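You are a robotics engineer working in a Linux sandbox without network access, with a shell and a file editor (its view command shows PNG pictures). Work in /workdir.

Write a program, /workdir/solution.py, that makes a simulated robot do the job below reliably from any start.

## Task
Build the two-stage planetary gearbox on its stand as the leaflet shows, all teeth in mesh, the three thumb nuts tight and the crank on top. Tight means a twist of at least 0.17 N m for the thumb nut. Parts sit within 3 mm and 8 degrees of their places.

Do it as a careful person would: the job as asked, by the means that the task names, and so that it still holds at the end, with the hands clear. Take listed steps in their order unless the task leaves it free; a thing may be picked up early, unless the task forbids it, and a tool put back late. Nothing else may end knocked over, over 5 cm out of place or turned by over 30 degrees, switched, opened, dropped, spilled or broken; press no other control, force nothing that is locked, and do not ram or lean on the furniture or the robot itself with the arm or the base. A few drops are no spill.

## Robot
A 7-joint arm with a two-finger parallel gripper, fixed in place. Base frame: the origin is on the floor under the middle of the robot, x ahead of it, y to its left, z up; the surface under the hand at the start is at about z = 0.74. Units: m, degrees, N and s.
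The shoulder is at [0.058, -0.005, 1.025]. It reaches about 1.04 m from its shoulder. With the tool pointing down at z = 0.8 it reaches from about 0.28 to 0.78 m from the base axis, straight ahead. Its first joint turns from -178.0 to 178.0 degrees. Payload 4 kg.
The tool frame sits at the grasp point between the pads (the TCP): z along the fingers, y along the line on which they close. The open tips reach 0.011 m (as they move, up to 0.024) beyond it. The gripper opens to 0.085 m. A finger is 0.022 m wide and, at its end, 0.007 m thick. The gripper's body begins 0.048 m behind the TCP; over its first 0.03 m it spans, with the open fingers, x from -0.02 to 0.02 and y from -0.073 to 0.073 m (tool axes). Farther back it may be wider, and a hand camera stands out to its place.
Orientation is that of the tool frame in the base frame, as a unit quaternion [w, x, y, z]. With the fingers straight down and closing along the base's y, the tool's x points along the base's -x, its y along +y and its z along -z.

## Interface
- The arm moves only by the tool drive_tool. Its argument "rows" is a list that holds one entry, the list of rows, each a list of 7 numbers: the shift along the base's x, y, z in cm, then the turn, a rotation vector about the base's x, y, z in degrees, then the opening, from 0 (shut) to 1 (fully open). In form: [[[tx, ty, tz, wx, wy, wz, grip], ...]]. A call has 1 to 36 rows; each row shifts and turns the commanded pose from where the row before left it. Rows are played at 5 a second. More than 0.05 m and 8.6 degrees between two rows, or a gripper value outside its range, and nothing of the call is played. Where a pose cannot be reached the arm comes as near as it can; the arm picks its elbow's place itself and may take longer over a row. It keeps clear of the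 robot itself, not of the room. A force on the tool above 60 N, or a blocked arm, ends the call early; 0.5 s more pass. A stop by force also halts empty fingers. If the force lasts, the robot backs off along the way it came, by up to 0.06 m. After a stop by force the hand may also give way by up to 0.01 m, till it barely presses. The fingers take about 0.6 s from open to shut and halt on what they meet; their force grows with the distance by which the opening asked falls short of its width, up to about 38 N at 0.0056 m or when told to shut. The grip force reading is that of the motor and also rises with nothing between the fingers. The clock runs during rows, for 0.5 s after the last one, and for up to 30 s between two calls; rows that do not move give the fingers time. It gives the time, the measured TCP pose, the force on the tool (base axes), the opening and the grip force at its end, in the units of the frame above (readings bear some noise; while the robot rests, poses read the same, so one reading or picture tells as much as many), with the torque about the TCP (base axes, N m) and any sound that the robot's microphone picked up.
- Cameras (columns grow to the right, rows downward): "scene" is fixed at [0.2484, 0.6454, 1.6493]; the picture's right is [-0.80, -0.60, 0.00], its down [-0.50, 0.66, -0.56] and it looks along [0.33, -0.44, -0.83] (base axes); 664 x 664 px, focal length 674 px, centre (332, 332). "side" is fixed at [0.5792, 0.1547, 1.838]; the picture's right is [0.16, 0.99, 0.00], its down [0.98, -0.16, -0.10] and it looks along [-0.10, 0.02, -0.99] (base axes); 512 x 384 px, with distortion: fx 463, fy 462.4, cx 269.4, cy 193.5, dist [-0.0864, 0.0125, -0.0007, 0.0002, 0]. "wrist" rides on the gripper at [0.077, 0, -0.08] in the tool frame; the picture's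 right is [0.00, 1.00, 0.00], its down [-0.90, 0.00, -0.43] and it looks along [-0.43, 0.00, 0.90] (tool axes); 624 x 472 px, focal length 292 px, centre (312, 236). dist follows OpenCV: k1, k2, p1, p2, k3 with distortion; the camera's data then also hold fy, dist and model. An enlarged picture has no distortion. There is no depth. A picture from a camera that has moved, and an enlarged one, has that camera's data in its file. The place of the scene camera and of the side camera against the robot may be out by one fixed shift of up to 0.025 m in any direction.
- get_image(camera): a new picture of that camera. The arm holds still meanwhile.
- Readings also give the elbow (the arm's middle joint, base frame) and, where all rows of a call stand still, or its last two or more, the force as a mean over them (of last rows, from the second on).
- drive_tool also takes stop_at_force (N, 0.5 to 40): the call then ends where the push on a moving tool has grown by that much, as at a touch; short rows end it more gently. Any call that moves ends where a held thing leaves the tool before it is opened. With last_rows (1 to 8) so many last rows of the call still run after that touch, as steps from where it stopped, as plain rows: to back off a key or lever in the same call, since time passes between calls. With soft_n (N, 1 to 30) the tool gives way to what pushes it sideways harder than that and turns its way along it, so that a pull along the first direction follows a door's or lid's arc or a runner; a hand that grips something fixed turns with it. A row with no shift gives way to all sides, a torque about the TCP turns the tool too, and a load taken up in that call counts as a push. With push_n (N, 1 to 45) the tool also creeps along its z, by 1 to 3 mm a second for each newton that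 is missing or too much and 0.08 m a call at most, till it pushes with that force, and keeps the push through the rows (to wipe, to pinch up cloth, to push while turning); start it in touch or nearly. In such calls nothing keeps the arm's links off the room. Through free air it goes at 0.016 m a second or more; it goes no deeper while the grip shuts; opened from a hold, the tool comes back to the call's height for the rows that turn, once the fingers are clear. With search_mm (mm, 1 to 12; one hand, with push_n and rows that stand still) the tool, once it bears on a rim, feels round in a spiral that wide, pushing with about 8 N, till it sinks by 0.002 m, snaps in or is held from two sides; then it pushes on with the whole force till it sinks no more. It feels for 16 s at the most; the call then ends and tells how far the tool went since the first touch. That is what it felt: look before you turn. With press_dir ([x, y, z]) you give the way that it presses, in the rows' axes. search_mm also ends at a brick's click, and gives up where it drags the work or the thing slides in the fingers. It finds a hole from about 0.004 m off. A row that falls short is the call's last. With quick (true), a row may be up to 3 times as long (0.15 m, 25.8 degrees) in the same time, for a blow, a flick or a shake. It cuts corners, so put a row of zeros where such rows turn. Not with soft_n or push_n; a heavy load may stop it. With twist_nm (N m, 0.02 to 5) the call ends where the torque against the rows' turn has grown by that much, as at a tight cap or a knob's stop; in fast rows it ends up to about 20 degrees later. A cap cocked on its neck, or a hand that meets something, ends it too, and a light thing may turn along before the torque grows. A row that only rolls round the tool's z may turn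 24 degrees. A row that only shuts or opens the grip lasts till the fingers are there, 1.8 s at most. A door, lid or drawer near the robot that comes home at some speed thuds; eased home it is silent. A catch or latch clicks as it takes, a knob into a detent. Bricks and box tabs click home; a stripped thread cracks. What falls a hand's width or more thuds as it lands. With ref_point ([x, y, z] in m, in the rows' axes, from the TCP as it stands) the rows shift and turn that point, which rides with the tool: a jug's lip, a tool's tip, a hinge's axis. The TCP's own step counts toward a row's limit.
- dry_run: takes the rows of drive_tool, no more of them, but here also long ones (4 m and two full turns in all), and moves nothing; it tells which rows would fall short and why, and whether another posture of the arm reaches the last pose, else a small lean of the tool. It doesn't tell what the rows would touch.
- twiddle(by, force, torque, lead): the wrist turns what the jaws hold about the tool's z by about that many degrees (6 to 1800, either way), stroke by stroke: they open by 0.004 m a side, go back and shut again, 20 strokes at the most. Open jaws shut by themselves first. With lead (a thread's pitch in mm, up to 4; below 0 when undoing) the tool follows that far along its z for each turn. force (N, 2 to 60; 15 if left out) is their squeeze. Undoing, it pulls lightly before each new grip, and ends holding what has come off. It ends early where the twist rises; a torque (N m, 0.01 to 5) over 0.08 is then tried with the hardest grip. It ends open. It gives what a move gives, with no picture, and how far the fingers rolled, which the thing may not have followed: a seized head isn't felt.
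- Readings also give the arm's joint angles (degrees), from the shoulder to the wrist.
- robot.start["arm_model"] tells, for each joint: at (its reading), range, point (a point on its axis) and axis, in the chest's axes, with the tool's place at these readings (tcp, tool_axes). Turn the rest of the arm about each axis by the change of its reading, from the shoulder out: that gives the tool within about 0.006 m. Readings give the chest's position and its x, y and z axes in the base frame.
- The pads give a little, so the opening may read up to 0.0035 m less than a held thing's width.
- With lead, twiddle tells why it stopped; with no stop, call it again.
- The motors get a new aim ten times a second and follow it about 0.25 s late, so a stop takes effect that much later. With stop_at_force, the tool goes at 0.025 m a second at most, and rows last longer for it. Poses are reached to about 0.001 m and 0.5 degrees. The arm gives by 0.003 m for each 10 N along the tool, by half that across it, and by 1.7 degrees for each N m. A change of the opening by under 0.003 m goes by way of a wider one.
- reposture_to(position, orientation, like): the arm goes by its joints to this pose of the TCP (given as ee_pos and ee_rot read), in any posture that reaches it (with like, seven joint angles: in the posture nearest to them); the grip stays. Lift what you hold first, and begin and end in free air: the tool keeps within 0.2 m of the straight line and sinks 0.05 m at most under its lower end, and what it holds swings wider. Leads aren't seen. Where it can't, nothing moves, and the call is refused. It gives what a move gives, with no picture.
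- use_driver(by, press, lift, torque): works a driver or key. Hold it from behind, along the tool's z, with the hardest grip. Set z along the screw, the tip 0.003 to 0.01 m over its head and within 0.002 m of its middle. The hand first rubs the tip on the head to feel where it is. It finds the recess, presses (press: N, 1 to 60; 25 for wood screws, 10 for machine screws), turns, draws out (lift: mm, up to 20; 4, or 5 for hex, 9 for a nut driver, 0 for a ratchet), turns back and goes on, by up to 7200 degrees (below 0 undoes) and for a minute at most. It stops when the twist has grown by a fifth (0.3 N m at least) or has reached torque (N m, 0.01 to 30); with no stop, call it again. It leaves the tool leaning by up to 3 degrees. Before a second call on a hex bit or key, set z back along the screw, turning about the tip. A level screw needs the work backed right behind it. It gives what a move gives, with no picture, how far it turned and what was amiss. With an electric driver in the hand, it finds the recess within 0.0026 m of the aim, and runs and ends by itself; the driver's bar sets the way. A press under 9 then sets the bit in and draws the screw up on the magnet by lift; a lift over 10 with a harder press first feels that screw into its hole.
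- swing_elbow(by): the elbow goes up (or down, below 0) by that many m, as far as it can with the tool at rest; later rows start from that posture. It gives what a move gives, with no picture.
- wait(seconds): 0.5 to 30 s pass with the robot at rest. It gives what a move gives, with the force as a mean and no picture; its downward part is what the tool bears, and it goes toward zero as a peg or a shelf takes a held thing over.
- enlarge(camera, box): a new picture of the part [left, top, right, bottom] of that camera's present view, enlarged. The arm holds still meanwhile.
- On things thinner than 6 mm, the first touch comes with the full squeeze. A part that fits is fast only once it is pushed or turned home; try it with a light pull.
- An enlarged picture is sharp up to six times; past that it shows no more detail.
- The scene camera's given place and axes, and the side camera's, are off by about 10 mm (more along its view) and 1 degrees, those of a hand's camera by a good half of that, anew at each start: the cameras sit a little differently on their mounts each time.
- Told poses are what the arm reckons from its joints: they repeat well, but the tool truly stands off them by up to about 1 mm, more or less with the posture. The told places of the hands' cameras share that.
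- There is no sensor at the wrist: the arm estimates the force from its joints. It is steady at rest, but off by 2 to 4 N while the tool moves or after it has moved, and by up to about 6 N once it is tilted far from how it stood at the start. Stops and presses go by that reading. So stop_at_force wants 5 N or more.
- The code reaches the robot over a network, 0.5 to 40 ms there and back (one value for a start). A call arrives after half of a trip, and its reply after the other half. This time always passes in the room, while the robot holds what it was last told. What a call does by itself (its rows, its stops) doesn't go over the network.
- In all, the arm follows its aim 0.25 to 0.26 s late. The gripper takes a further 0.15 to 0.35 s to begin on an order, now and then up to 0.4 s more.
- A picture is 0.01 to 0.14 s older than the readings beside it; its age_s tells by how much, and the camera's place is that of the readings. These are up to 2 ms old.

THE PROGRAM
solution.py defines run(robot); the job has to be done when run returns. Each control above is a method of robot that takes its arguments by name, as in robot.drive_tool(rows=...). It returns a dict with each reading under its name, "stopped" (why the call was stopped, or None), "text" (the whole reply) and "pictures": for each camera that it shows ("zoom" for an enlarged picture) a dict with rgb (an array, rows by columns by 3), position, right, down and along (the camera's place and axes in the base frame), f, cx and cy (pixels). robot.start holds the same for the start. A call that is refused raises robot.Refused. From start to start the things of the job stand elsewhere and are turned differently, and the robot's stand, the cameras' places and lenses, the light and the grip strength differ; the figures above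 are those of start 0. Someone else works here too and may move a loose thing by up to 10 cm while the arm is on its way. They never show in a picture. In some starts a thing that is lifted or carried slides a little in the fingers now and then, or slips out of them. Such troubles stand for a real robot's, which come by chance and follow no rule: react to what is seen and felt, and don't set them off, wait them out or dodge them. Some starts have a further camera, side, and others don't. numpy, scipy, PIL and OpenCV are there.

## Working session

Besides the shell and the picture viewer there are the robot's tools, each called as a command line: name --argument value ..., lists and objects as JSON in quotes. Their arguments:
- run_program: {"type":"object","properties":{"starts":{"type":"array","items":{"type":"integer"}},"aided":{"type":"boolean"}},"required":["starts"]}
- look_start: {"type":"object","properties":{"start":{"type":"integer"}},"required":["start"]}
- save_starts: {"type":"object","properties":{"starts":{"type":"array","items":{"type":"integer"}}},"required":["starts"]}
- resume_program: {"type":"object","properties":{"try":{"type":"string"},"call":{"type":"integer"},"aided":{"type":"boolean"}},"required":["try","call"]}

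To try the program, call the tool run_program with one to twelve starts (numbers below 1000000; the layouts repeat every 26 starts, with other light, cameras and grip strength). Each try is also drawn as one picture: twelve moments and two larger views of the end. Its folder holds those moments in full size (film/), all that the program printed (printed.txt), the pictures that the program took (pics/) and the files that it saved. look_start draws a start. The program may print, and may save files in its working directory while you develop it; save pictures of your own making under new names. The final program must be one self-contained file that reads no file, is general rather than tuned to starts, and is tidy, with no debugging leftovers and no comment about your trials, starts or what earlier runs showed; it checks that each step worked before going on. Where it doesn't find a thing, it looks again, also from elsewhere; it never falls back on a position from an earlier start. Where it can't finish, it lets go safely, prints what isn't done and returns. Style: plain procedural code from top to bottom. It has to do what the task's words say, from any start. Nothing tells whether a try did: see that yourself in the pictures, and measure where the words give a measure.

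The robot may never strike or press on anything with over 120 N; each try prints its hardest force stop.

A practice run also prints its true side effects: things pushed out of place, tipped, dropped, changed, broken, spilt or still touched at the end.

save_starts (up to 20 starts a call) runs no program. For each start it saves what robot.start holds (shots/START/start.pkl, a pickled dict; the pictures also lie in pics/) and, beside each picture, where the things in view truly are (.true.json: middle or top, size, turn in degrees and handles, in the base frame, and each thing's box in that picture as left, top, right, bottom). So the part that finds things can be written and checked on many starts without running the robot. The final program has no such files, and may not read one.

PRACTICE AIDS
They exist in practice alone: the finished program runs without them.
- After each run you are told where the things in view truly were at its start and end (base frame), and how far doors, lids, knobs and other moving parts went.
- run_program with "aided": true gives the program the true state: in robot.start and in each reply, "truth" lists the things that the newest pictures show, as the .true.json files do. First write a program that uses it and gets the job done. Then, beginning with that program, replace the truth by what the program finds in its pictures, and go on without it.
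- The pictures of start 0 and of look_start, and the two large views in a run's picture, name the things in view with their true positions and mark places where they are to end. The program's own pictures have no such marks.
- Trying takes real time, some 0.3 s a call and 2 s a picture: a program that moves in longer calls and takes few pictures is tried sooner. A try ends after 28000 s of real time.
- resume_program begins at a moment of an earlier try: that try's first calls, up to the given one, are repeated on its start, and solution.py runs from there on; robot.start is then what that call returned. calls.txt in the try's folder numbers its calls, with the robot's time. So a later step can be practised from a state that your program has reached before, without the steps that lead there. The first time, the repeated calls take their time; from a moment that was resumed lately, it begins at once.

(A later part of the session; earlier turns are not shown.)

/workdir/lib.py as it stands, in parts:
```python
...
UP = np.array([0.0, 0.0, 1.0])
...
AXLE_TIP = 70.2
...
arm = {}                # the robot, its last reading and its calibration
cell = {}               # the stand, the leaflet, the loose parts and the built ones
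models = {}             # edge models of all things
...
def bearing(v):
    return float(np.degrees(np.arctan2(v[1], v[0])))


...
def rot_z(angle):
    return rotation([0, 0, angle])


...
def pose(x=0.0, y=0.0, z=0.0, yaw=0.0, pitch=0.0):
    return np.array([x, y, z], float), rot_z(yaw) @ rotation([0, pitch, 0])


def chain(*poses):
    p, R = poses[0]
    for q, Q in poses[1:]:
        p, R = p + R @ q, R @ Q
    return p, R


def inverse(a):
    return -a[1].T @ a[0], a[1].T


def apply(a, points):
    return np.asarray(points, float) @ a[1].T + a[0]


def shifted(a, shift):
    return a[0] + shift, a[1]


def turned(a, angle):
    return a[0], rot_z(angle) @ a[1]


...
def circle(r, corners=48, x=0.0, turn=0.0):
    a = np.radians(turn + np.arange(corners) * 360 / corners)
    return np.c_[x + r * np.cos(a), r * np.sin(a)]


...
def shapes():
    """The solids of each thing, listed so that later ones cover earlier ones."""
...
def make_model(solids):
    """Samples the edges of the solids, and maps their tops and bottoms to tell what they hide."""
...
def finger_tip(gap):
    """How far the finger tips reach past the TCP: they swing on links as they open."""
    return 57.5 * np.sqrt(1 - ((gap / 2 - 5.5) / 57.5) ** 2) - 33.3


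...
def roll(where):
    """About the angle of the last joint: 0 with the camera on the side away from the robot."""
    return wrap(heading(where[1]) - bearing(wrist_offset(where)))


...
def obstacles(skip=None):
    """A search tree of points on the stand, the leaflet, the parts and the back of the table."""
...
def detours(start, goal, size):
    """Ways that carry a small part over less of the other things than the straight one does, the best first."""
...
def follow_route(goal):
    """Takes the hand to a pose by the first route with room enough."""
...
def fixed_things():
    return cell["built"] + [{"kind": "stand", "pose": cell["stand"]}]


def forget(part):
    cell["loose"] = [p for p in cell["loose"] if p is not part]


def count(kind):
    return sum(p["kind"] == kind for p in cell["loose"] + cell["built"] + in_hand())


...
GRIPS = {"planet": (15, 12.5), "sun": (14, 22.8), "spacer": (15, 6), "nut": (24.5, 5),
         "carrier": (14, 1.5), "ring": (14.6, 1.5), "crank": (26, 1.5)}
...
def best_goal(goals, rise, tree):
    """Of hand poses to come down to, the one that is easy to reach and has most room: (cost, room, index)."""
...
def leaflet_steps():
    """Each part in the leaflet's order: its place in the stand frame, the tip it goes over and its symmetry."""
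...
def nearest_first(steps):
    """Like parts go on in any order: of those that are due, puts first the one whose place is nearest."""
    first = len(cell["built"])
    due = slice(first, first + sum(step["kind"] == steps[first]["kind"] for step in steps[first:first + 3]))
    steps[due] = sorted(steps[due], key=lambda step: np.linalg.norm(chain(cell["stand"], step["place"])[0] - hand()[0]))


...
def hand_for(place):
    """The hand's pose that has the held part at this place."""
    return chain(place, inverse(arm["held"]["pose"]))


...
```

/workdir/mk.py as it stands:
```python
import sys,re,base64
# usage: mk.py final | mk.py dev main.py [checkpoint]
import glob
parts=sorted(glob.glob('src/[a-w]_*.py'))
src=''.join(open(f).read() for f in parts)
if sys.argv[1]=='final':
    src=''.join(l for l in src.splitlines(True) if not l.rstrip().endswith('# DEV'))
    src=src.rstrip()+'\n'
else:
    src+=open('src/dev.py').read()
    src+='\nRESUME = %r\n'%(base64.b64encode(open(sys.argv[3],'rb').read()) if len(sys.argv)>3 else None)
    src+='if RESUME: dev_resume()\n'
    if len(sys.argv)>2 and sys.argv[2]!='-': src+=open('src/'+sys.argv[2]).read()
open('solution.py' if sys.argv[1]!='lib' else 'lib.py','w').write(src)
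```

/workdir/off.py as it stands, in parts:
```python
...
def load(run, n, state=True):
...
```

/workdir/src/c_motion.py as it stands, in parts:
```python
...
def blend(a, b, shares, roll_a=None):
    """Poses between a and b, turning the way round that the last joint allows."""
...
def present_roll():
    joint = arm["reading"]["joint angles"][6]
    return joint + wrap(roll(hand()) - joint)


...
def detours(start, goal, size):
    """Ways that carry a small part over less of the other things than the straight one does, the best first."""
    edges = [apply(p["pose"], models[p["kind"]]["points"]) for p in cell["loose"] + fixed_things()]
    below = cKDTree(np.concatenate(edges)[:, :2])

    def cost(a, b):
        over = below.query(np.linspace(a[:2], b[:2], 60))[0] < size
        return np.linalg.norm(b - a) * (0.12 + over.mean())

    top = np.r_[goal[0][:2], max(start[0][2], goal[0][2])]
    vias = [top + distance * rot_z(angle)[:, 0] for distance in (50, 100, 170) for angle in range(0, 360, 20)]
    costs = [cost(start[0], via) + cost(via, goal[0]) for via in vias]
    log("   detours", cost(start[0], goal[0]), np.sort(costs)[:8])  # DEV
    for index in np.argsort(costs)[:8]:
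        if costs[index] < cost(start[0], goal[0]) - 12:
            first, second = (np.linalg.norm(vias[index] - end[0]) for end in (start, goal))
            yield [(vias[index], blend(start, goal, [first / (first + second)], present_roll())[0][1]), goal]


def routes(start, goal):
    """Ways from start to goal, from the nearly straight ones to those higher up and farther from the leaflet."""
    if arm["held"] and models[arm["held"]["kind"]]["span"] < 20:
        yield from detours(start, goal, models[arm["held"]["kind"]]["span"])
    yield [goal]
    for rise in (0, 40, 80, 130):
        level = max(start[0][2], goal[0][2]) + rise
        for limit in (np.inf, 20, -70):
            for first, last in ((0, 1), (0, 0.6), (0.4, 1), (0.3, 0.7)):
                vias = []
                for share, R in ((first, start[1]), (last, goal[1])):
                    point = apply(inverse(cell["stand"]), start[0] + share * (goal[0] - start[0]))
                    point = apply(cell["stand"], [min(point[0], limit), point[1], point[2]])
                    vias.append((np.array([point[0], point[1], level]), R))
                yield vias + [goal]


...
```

```bash
cd /workdir; export OMP_NUM_THREADS=1 OPENBLAS_NUM_THREADS=1; cat > tmp/t_detour.py <<'E'
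import sys,pickle,glob,time
sys.path.insert(0,'.')
import numpy as np, cv2
import lib
from lib import *
models.update({k: make_model(s) for k, s in shapes().items()})
lib.log=lambda *a: None
tiles=[]
for run in sys.argv[1:]:
    cks=sorted(glob.glob(run+'/ck*.pkl'))
    for n in (6,15,2):
        d=pickle.load(open(cks[n],'rb'))
        arm.update(d['arm']); cell.update(d['cell'])
        steps=leaflet_steps(); kind=steps[n]['kind']
        im=np.full((600,1100,3),255,np.uint8)
        def px(P):
            q=apply(inverse(cell['stand']),P); return np.int32(np.c_[550-q[...,1].ravel(),300-q[...,0].ravel()])
        for p in cell['loose']+fixed_things():
            for u in px(apply(p['pose'],models[p['kind']]['points'][::5])): cv2.circle(im,tuple(map(int,u)),0,(120,120,120))
        for k in range(3):
            parts=[p for p in cell['loose'] if p['kind']==kind]
            part=parts[0]; forget(part)
            gap,h=GRIPS[kind]
            start=pose(*(part['pose'][0]+(60+h+finger_tip(gap))*UP),bearing(part['pose'][0]-arm['shoulder']))
            arm['held']={'kind':kind,'pose':pose(z=-h-finger_tip(gap)),'width':gap}
            lib.hand=lambda: start
            lib.present_roll=lambda: roll(start)
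            arm['aim']=start; arm['opening']=0
            lib.width=lambda: gap
            lib.nearest_first(steps)
            step=steps[len(cell['built'])]
            place=chain(cell['stand'],step['place'])
            entry=step['tip']-step['place'][0][2]; above=max(AXLE_TIP + 14 - step["place"][0][2], entry + 25)
            turns=np.arange(0,360,step['period'])
            _,room,i=lib.best_goal([hand_for(turned(place,a)) for a in turns],above,obstacles())
            goal=shifted(hand_for(turned(place,turns[i])),above*UP)
            path=[start]
            lib.move=lambda w,*a,**k: path.append(w)
            t=time.time(); lib.follow_route(goal); t=time.time()-t
            pts=px(np.array([p[0] for p in path]))
            cv2.polylines(im,[pts],False,[(0,0,255),(0,160,0),(255,0,0)][k],2)
            print(run,kind,len(path),round(t,2))
            cell['built'].append({'kind':kind,'pose':place,'step':step})
        tiles.append(cv2.resize(im,None,fx=0.55,fy=0.55,interpolation=cv2.INTER_AREA))
cv2.imwrite('tmp/detours.png',np.vstack([np.hstack(tiles[i:i+3]) for i in range(0,len(tiles),3)]))
E
python3 tmp/t_detour.py runs/020_start131 runs/020_start133 runs/020_start135 runs/020_start136 | tr '\n' ';'
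```

```text
runs/020_start131 spacer 2 0.09;runs/020_start131 spacer 3 0.14;runs/020_start131 spacer 3 0.22;runs/020_start131 nut 2 0.1;runs/020_start131 nut 3 0.09;runs/020_start131 nut 3 0.12;runs/020_start131 planet 2 0.13;runs/020_start131 planet 4 0.3;runs/020_start131 planet 4 1.2;runs/020_start133 spacer 2 0.09;runs/020_start133 spacer 3 0.12;runs/020_start133 spacer 3 0.24;runs/020_start133 nut 2 0.09;runs/020_start133 nut 2 0.08;runs/020_start133 nut 4 0.73;runs/020_start133 planet 3 0.16;runs/020_start133 planet 3 0.52;runs/020_start133 planet 3 0.65;runs/020_start135 spacer 3 0.1;runs/020_start135 spacer 3 0.12;runs/020_start135 spacer 3 0.16;runs/020_start135 nut 2 0.09;runs/020_start135 nut 3 0.11;runs/020_start135 nut 3 0.11;runs/020_start135 planet 3 0.27;runs/020_start135 planet 3 0.17;runs/020_start135 planet 3 0.67;runs/020_start136 spacer 2 0.12;runs/020_start136 spacer 3 0.17;runs/020_start136 spacer 4 0.79;runs/020_start136 nut 2 0.08;runs/020_start136 nut 3 0.12;runs/020_start136 nut 3 0.11;runs/020_start136 planet 3 0.12;runs/020_start136 planet 4 0.18;runs/020_start136 planet 3 0.19;
```

View /workdir/tmp/detours.png

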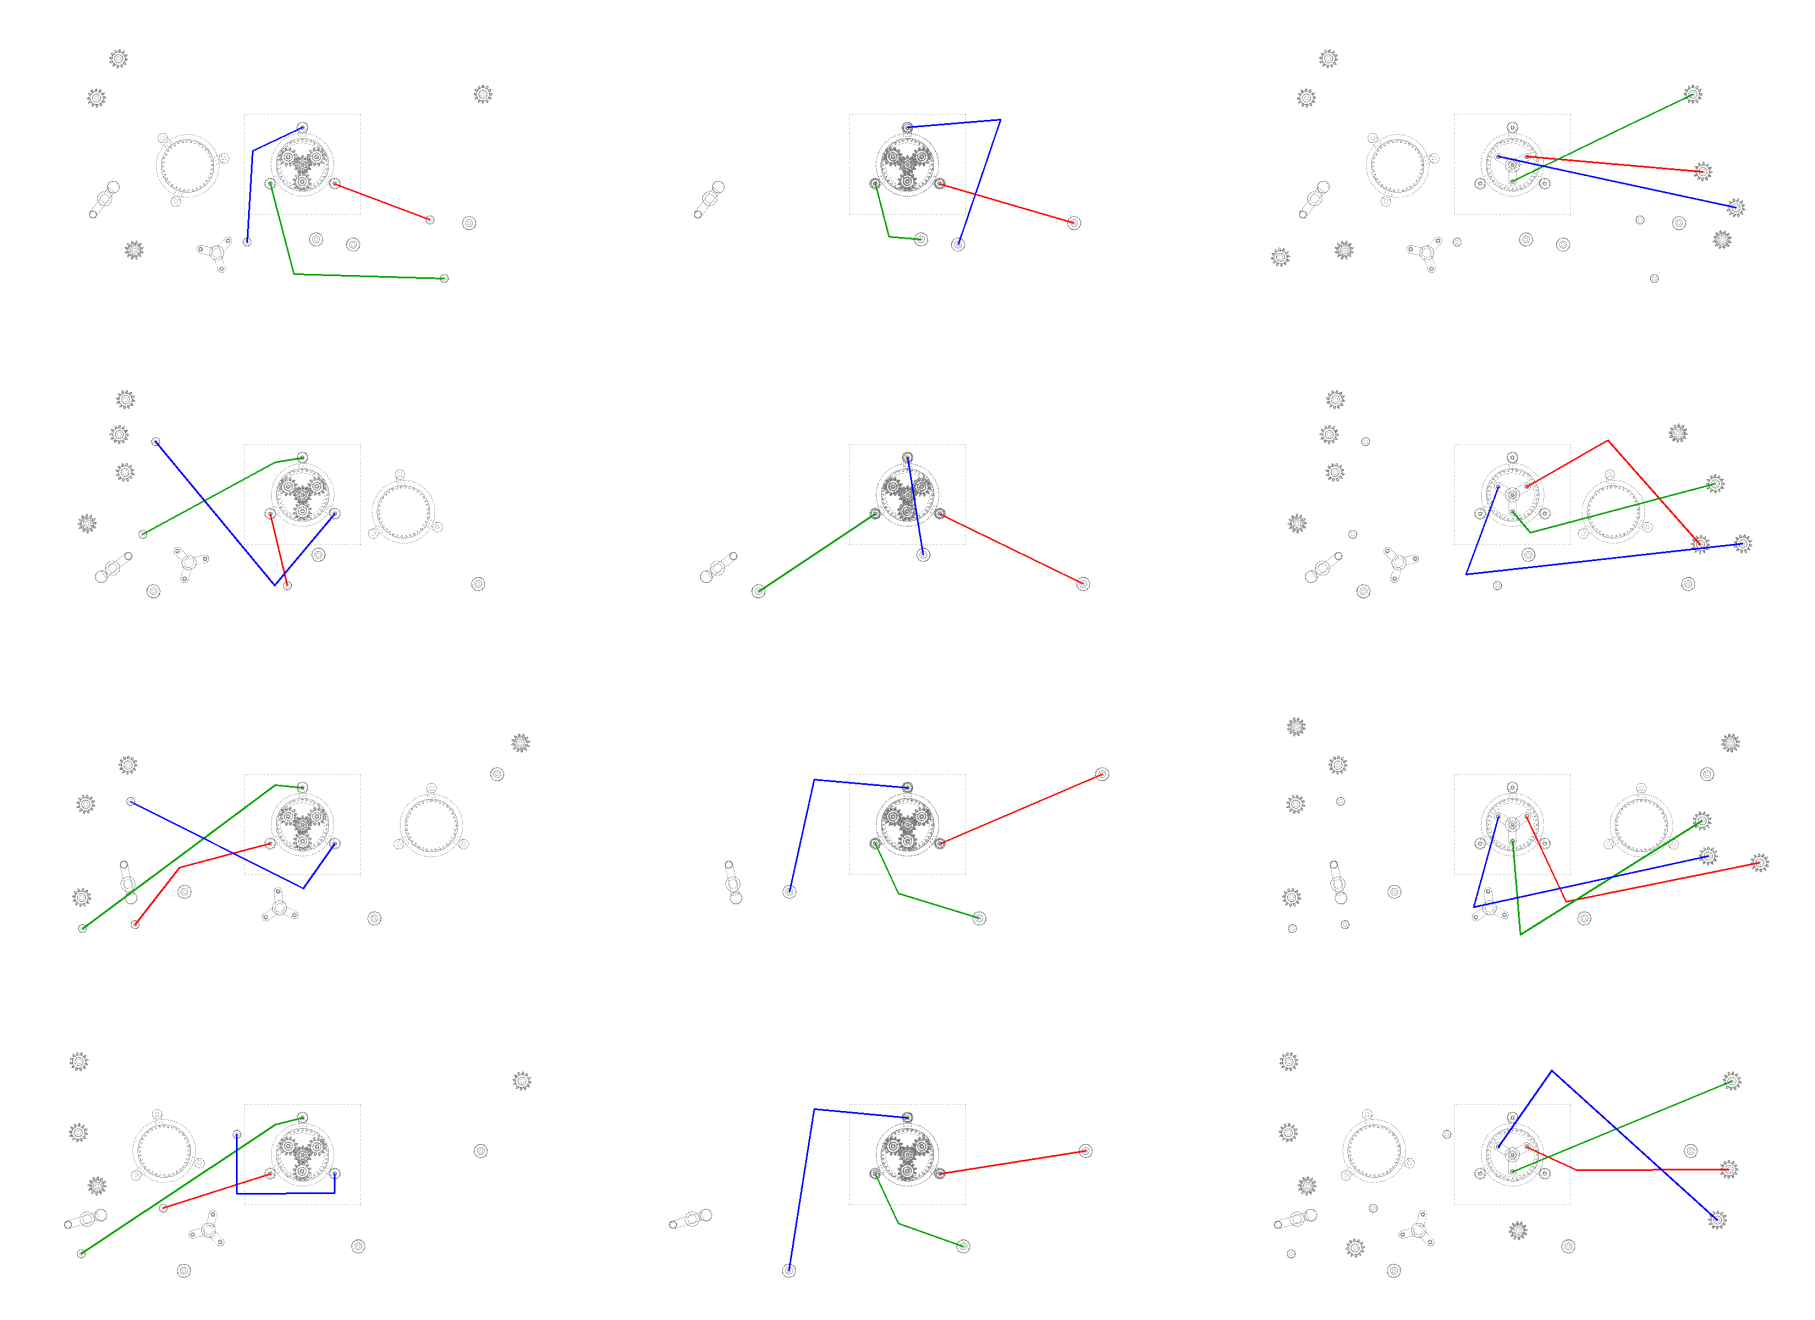

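```bash
cd /workdir; export OMP_NUM_THREADS=1 OPENBLAS_NUM_THREADS=1; python3 - <<'E'
def sub(f,a,b):
    s=open(f).read(); assert s.count(a)==1,(f,a,s.count(a)); open(f,'w').write(s.replace(a,b))
sub('src/c_motion.py','''    for index in np.argsort(costs)[:8]:
        if costs[index] < cost(start[0], goal[0]) - 12:
            first, second = (np.linalg.norm(vias[index] - end[0]) for end in (start, goal))
            yield [(vias[index], blend(start, goal, [first / (first + second)], present_roll())[0][1]), goal]
''','''    for index in np.argsort(costs)[:12]:
        if costs[index] < cost(start[0], goal[0]) - 12:
            yield [(vias[index], goal[1]), goal]
''')
sub('src/c_motion.py','''    if arm["held"] and models[arm["held"]["kind"]]["span"] < 20:
''','''    if arm["held"] and arm["held"]["kind"] in ("spacer", "nut"):
''')
sub('src/c_motion.py','''    """Ways that carry a small part over less of the other things than the straight one does, the best first."""
''','''    """Ways that carry a part that would roll away over less of the other things than the straight one does."""
''')
E
python3 mk.py lib; sed -i 's/for n in (6,15,2):/for n in (6,15):/; s/tiles\[i:i+3\]) for i in range(0,len(tiles),3)/tiles[i:i+4]) for i in range(0,len(tiles),4)/; s/fx=0.55,fy=0.55/fx=0.42,fy=0.42/' tmp/t_detour.py; python3 tmp/t_detour.py runs/020_start13{1,3,5,6,7,8,9} runs/020_start140 | awk '{printf "%s %s %s;",$2,$3,$4}'
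```

```text
spacer 2 0.09;spacer 3 0.14;spacer 3 0.24;nut 2 0.1;nut 3 0.09;nut 3 0.13;spacer 2 0.1;spacer 3 0.12;spacer 3 0.13;nut 2 0.09;nut 2 0.08;nut 4 0.77;spacer 3 0.12;spacer 3 0.13;spacer 3 0.15;nut 2 0.09;nut 3 0.11;nut 3 0.12;spacer 2 0.11;spacer 3 0.18;spacer 4 0.82;nut 2 0.09;nut 3 0.11;nut 3 0.12;spacer 2 0.08;spacer 2 0.11;spacer 3 0.12;nut 3 0.12;nut 3 0.11;nut 3 0.17;spacer 3 0.09;spacer 2 0.09;spacer 3 0.19;nut 4 0.12;nut 3 0.12;nut 3 0.11;spacer 4 0.1;spacer 3 0.08;spacer 2 0.1;nut 2 0.08;nut 4 0.15;nut 3 0.13;spacer 4 0.12;spacer 3 0.12;spacer 3 0.49;nut 4 0.12;nut 3 0.1;nut 3 0.12;
```

View /workdir/tmp/detours.png

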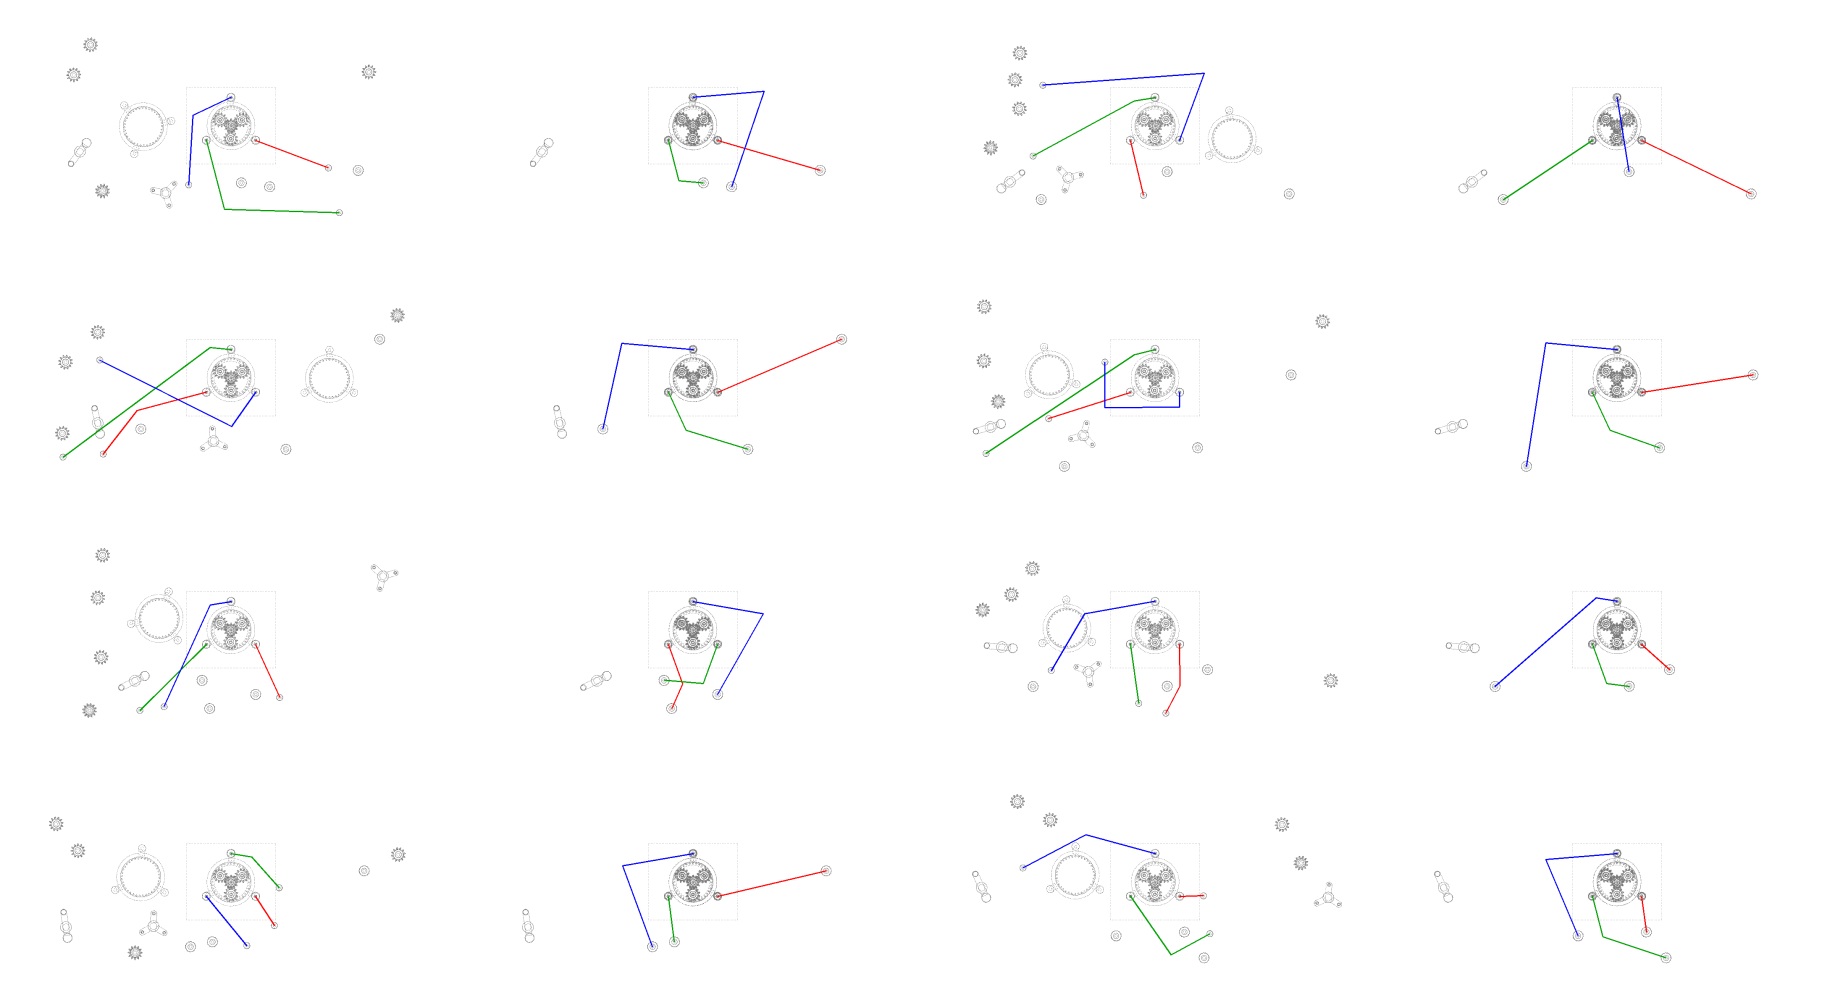

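```bash
cd /workdir; export OMP_NUM_THREADS=1 OPENBLAS_NUM_THREADS=1; python3 - <<'E'
def sub(f,a,b):
    s=open(f).read(); assert s.count(a)==1,(f,a,s.count(a)); open(f,'w').write(s.replace(a,b))
sub('src/c_motion.py','''    top = np.r_[goal[0][:2], max(start[0][2], goal[0][2])]
    vias = [top + distance * rot_z(angle)[:, 0] for distance in (50, 100, 170) for angle in range(0, 360, 20)]
''','''    raised, top = (np.r_[end[0][:2], max(start[0][2], goal[0][2])] for end in (start, goal))
    vias = [top + distance * rot_z(angle)[:, 0] for distance in (50, 100, 170) for angle in range(0, 360, 20)]
    vias = [via for via in vias if apply(inverse(cell["stand"]), via)[0] < 85]
''')
sub('src/c_motion.py','''    for index in np.argsort(costs)[:12]:
        if costs[index] < cost(start[0], goal[0]) - 12:
            yield [(vias[index], goal[1]), goal]
''','''    for index in np.argsort(costs)[:10]:
        if costs[index] < cost(start[0], goal[0]) - 12:
            yield [(vias[index], goal[1]), goal]
            yield [(raised, start[1]), (vias[index], goal[1]), goal]
''')
E
python3 mk.py lib; python3 tmp/t_detour.py runs/020_start13{1,3,5,6,7,8,9} runs/020_start140 | awk '{printf "%s %s %s;",$2,$3,$4}'
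```

```text
spacer 2 0.1;spacer 3 0.14;spacer 4 0.16;nut 2 0.1;nut 3 0.09;nut 3 0.12;spacer 2 0.1;spacer 3 0.11;spacer 3 0.16;nut 2 0.09;nut 2 0.08;nut 4 0.79;spacer 3 0.11;spacer 3 0.12;spacer 3 0.15;nut 2 0.09;nut 3 0.11;nut 3 0.11;spacer 2 0.12;spacer 3 0.16;spacer 4 0.25;nut 2 0.08;nut 3 0.11;nut 3 0.12;spacer 2 0.08;spacer 2 0.11;spacer 3 0.11;nut 3 0.12;nut 3 0.11;nut 4 0.17;spacer 3 0.09;spacer 2 0.09;spacer 3 0.18;nut 4 0.1;nut 3 0.11;nut 3 0.1;spacer 4 0.09;spacer 3 0.07;spacer 2 0.09;nut 2 0.09;nut 4 0.15;nut 3 0.11;spacer 4 0.11;spacer 3 0.11;spacer 2 0.13;nut 4 0.11;nut 3 0.1;nut 3 0.1;
```

View /workdir/tmp/detours.png

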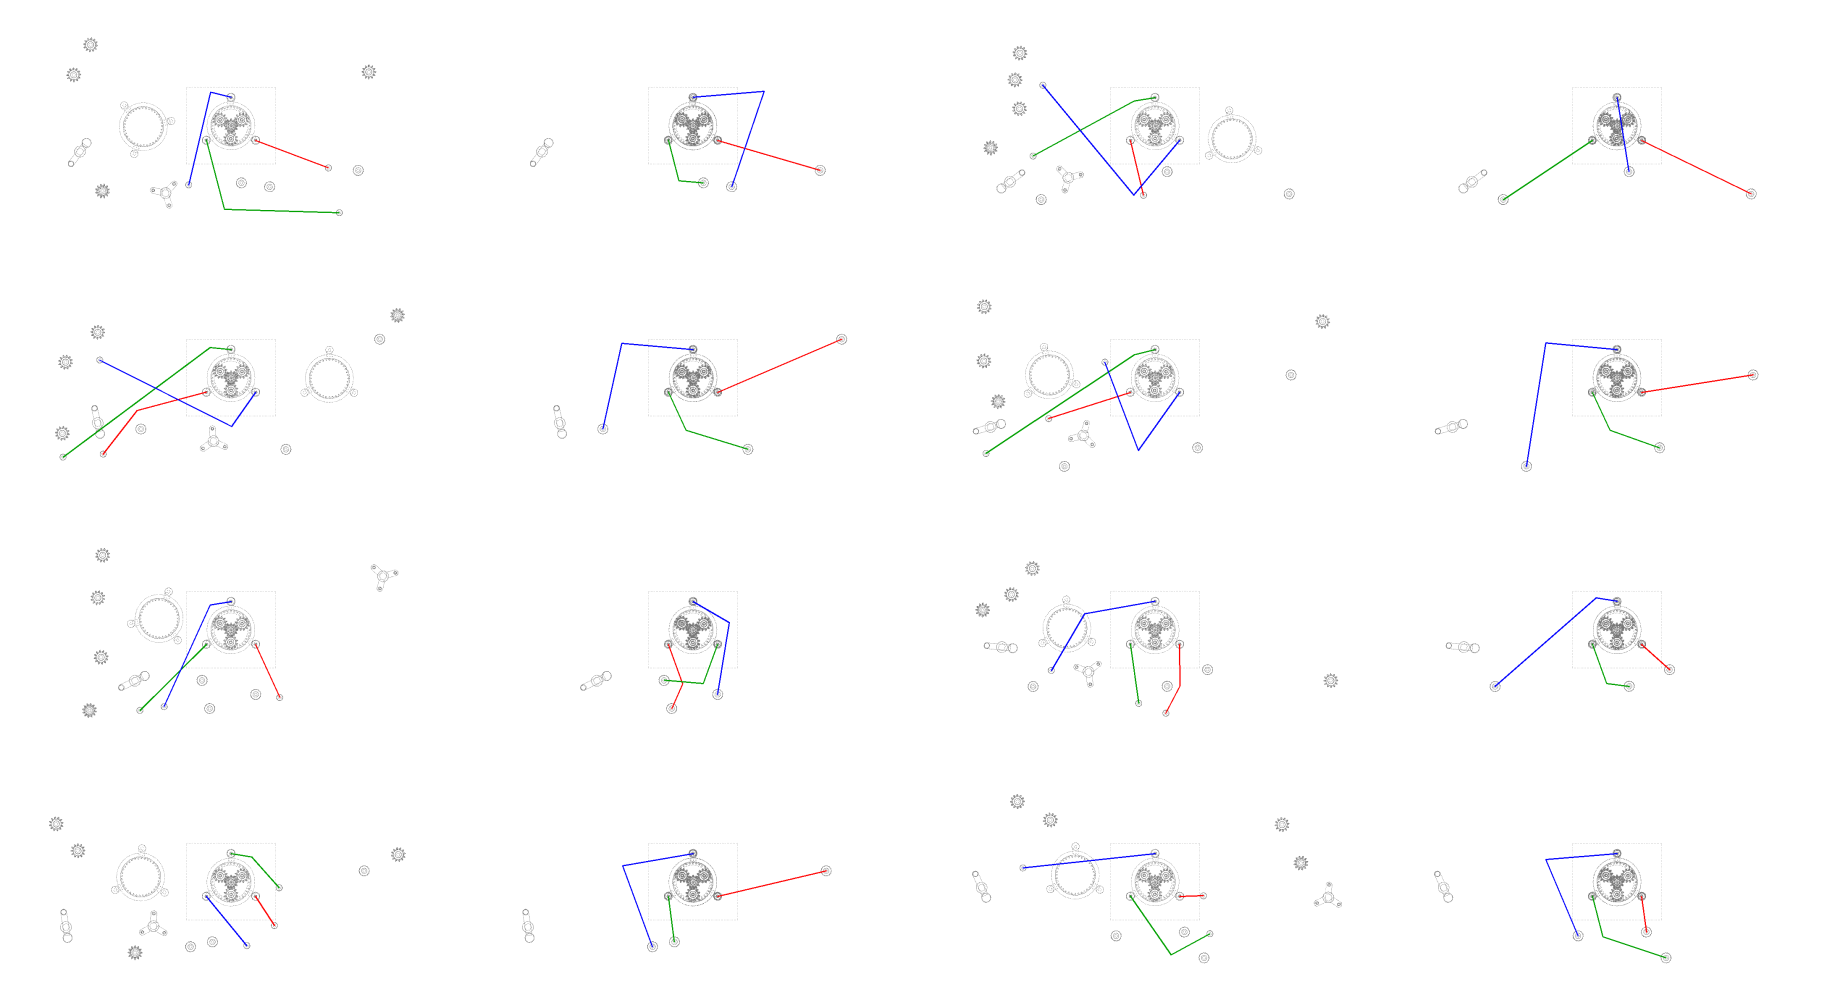

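```bash
cd /workdir; python3 mk.py dev - && python3 -c "import ast;ast.parse(open('solution.py').read())"
```

```text
(no output)
```

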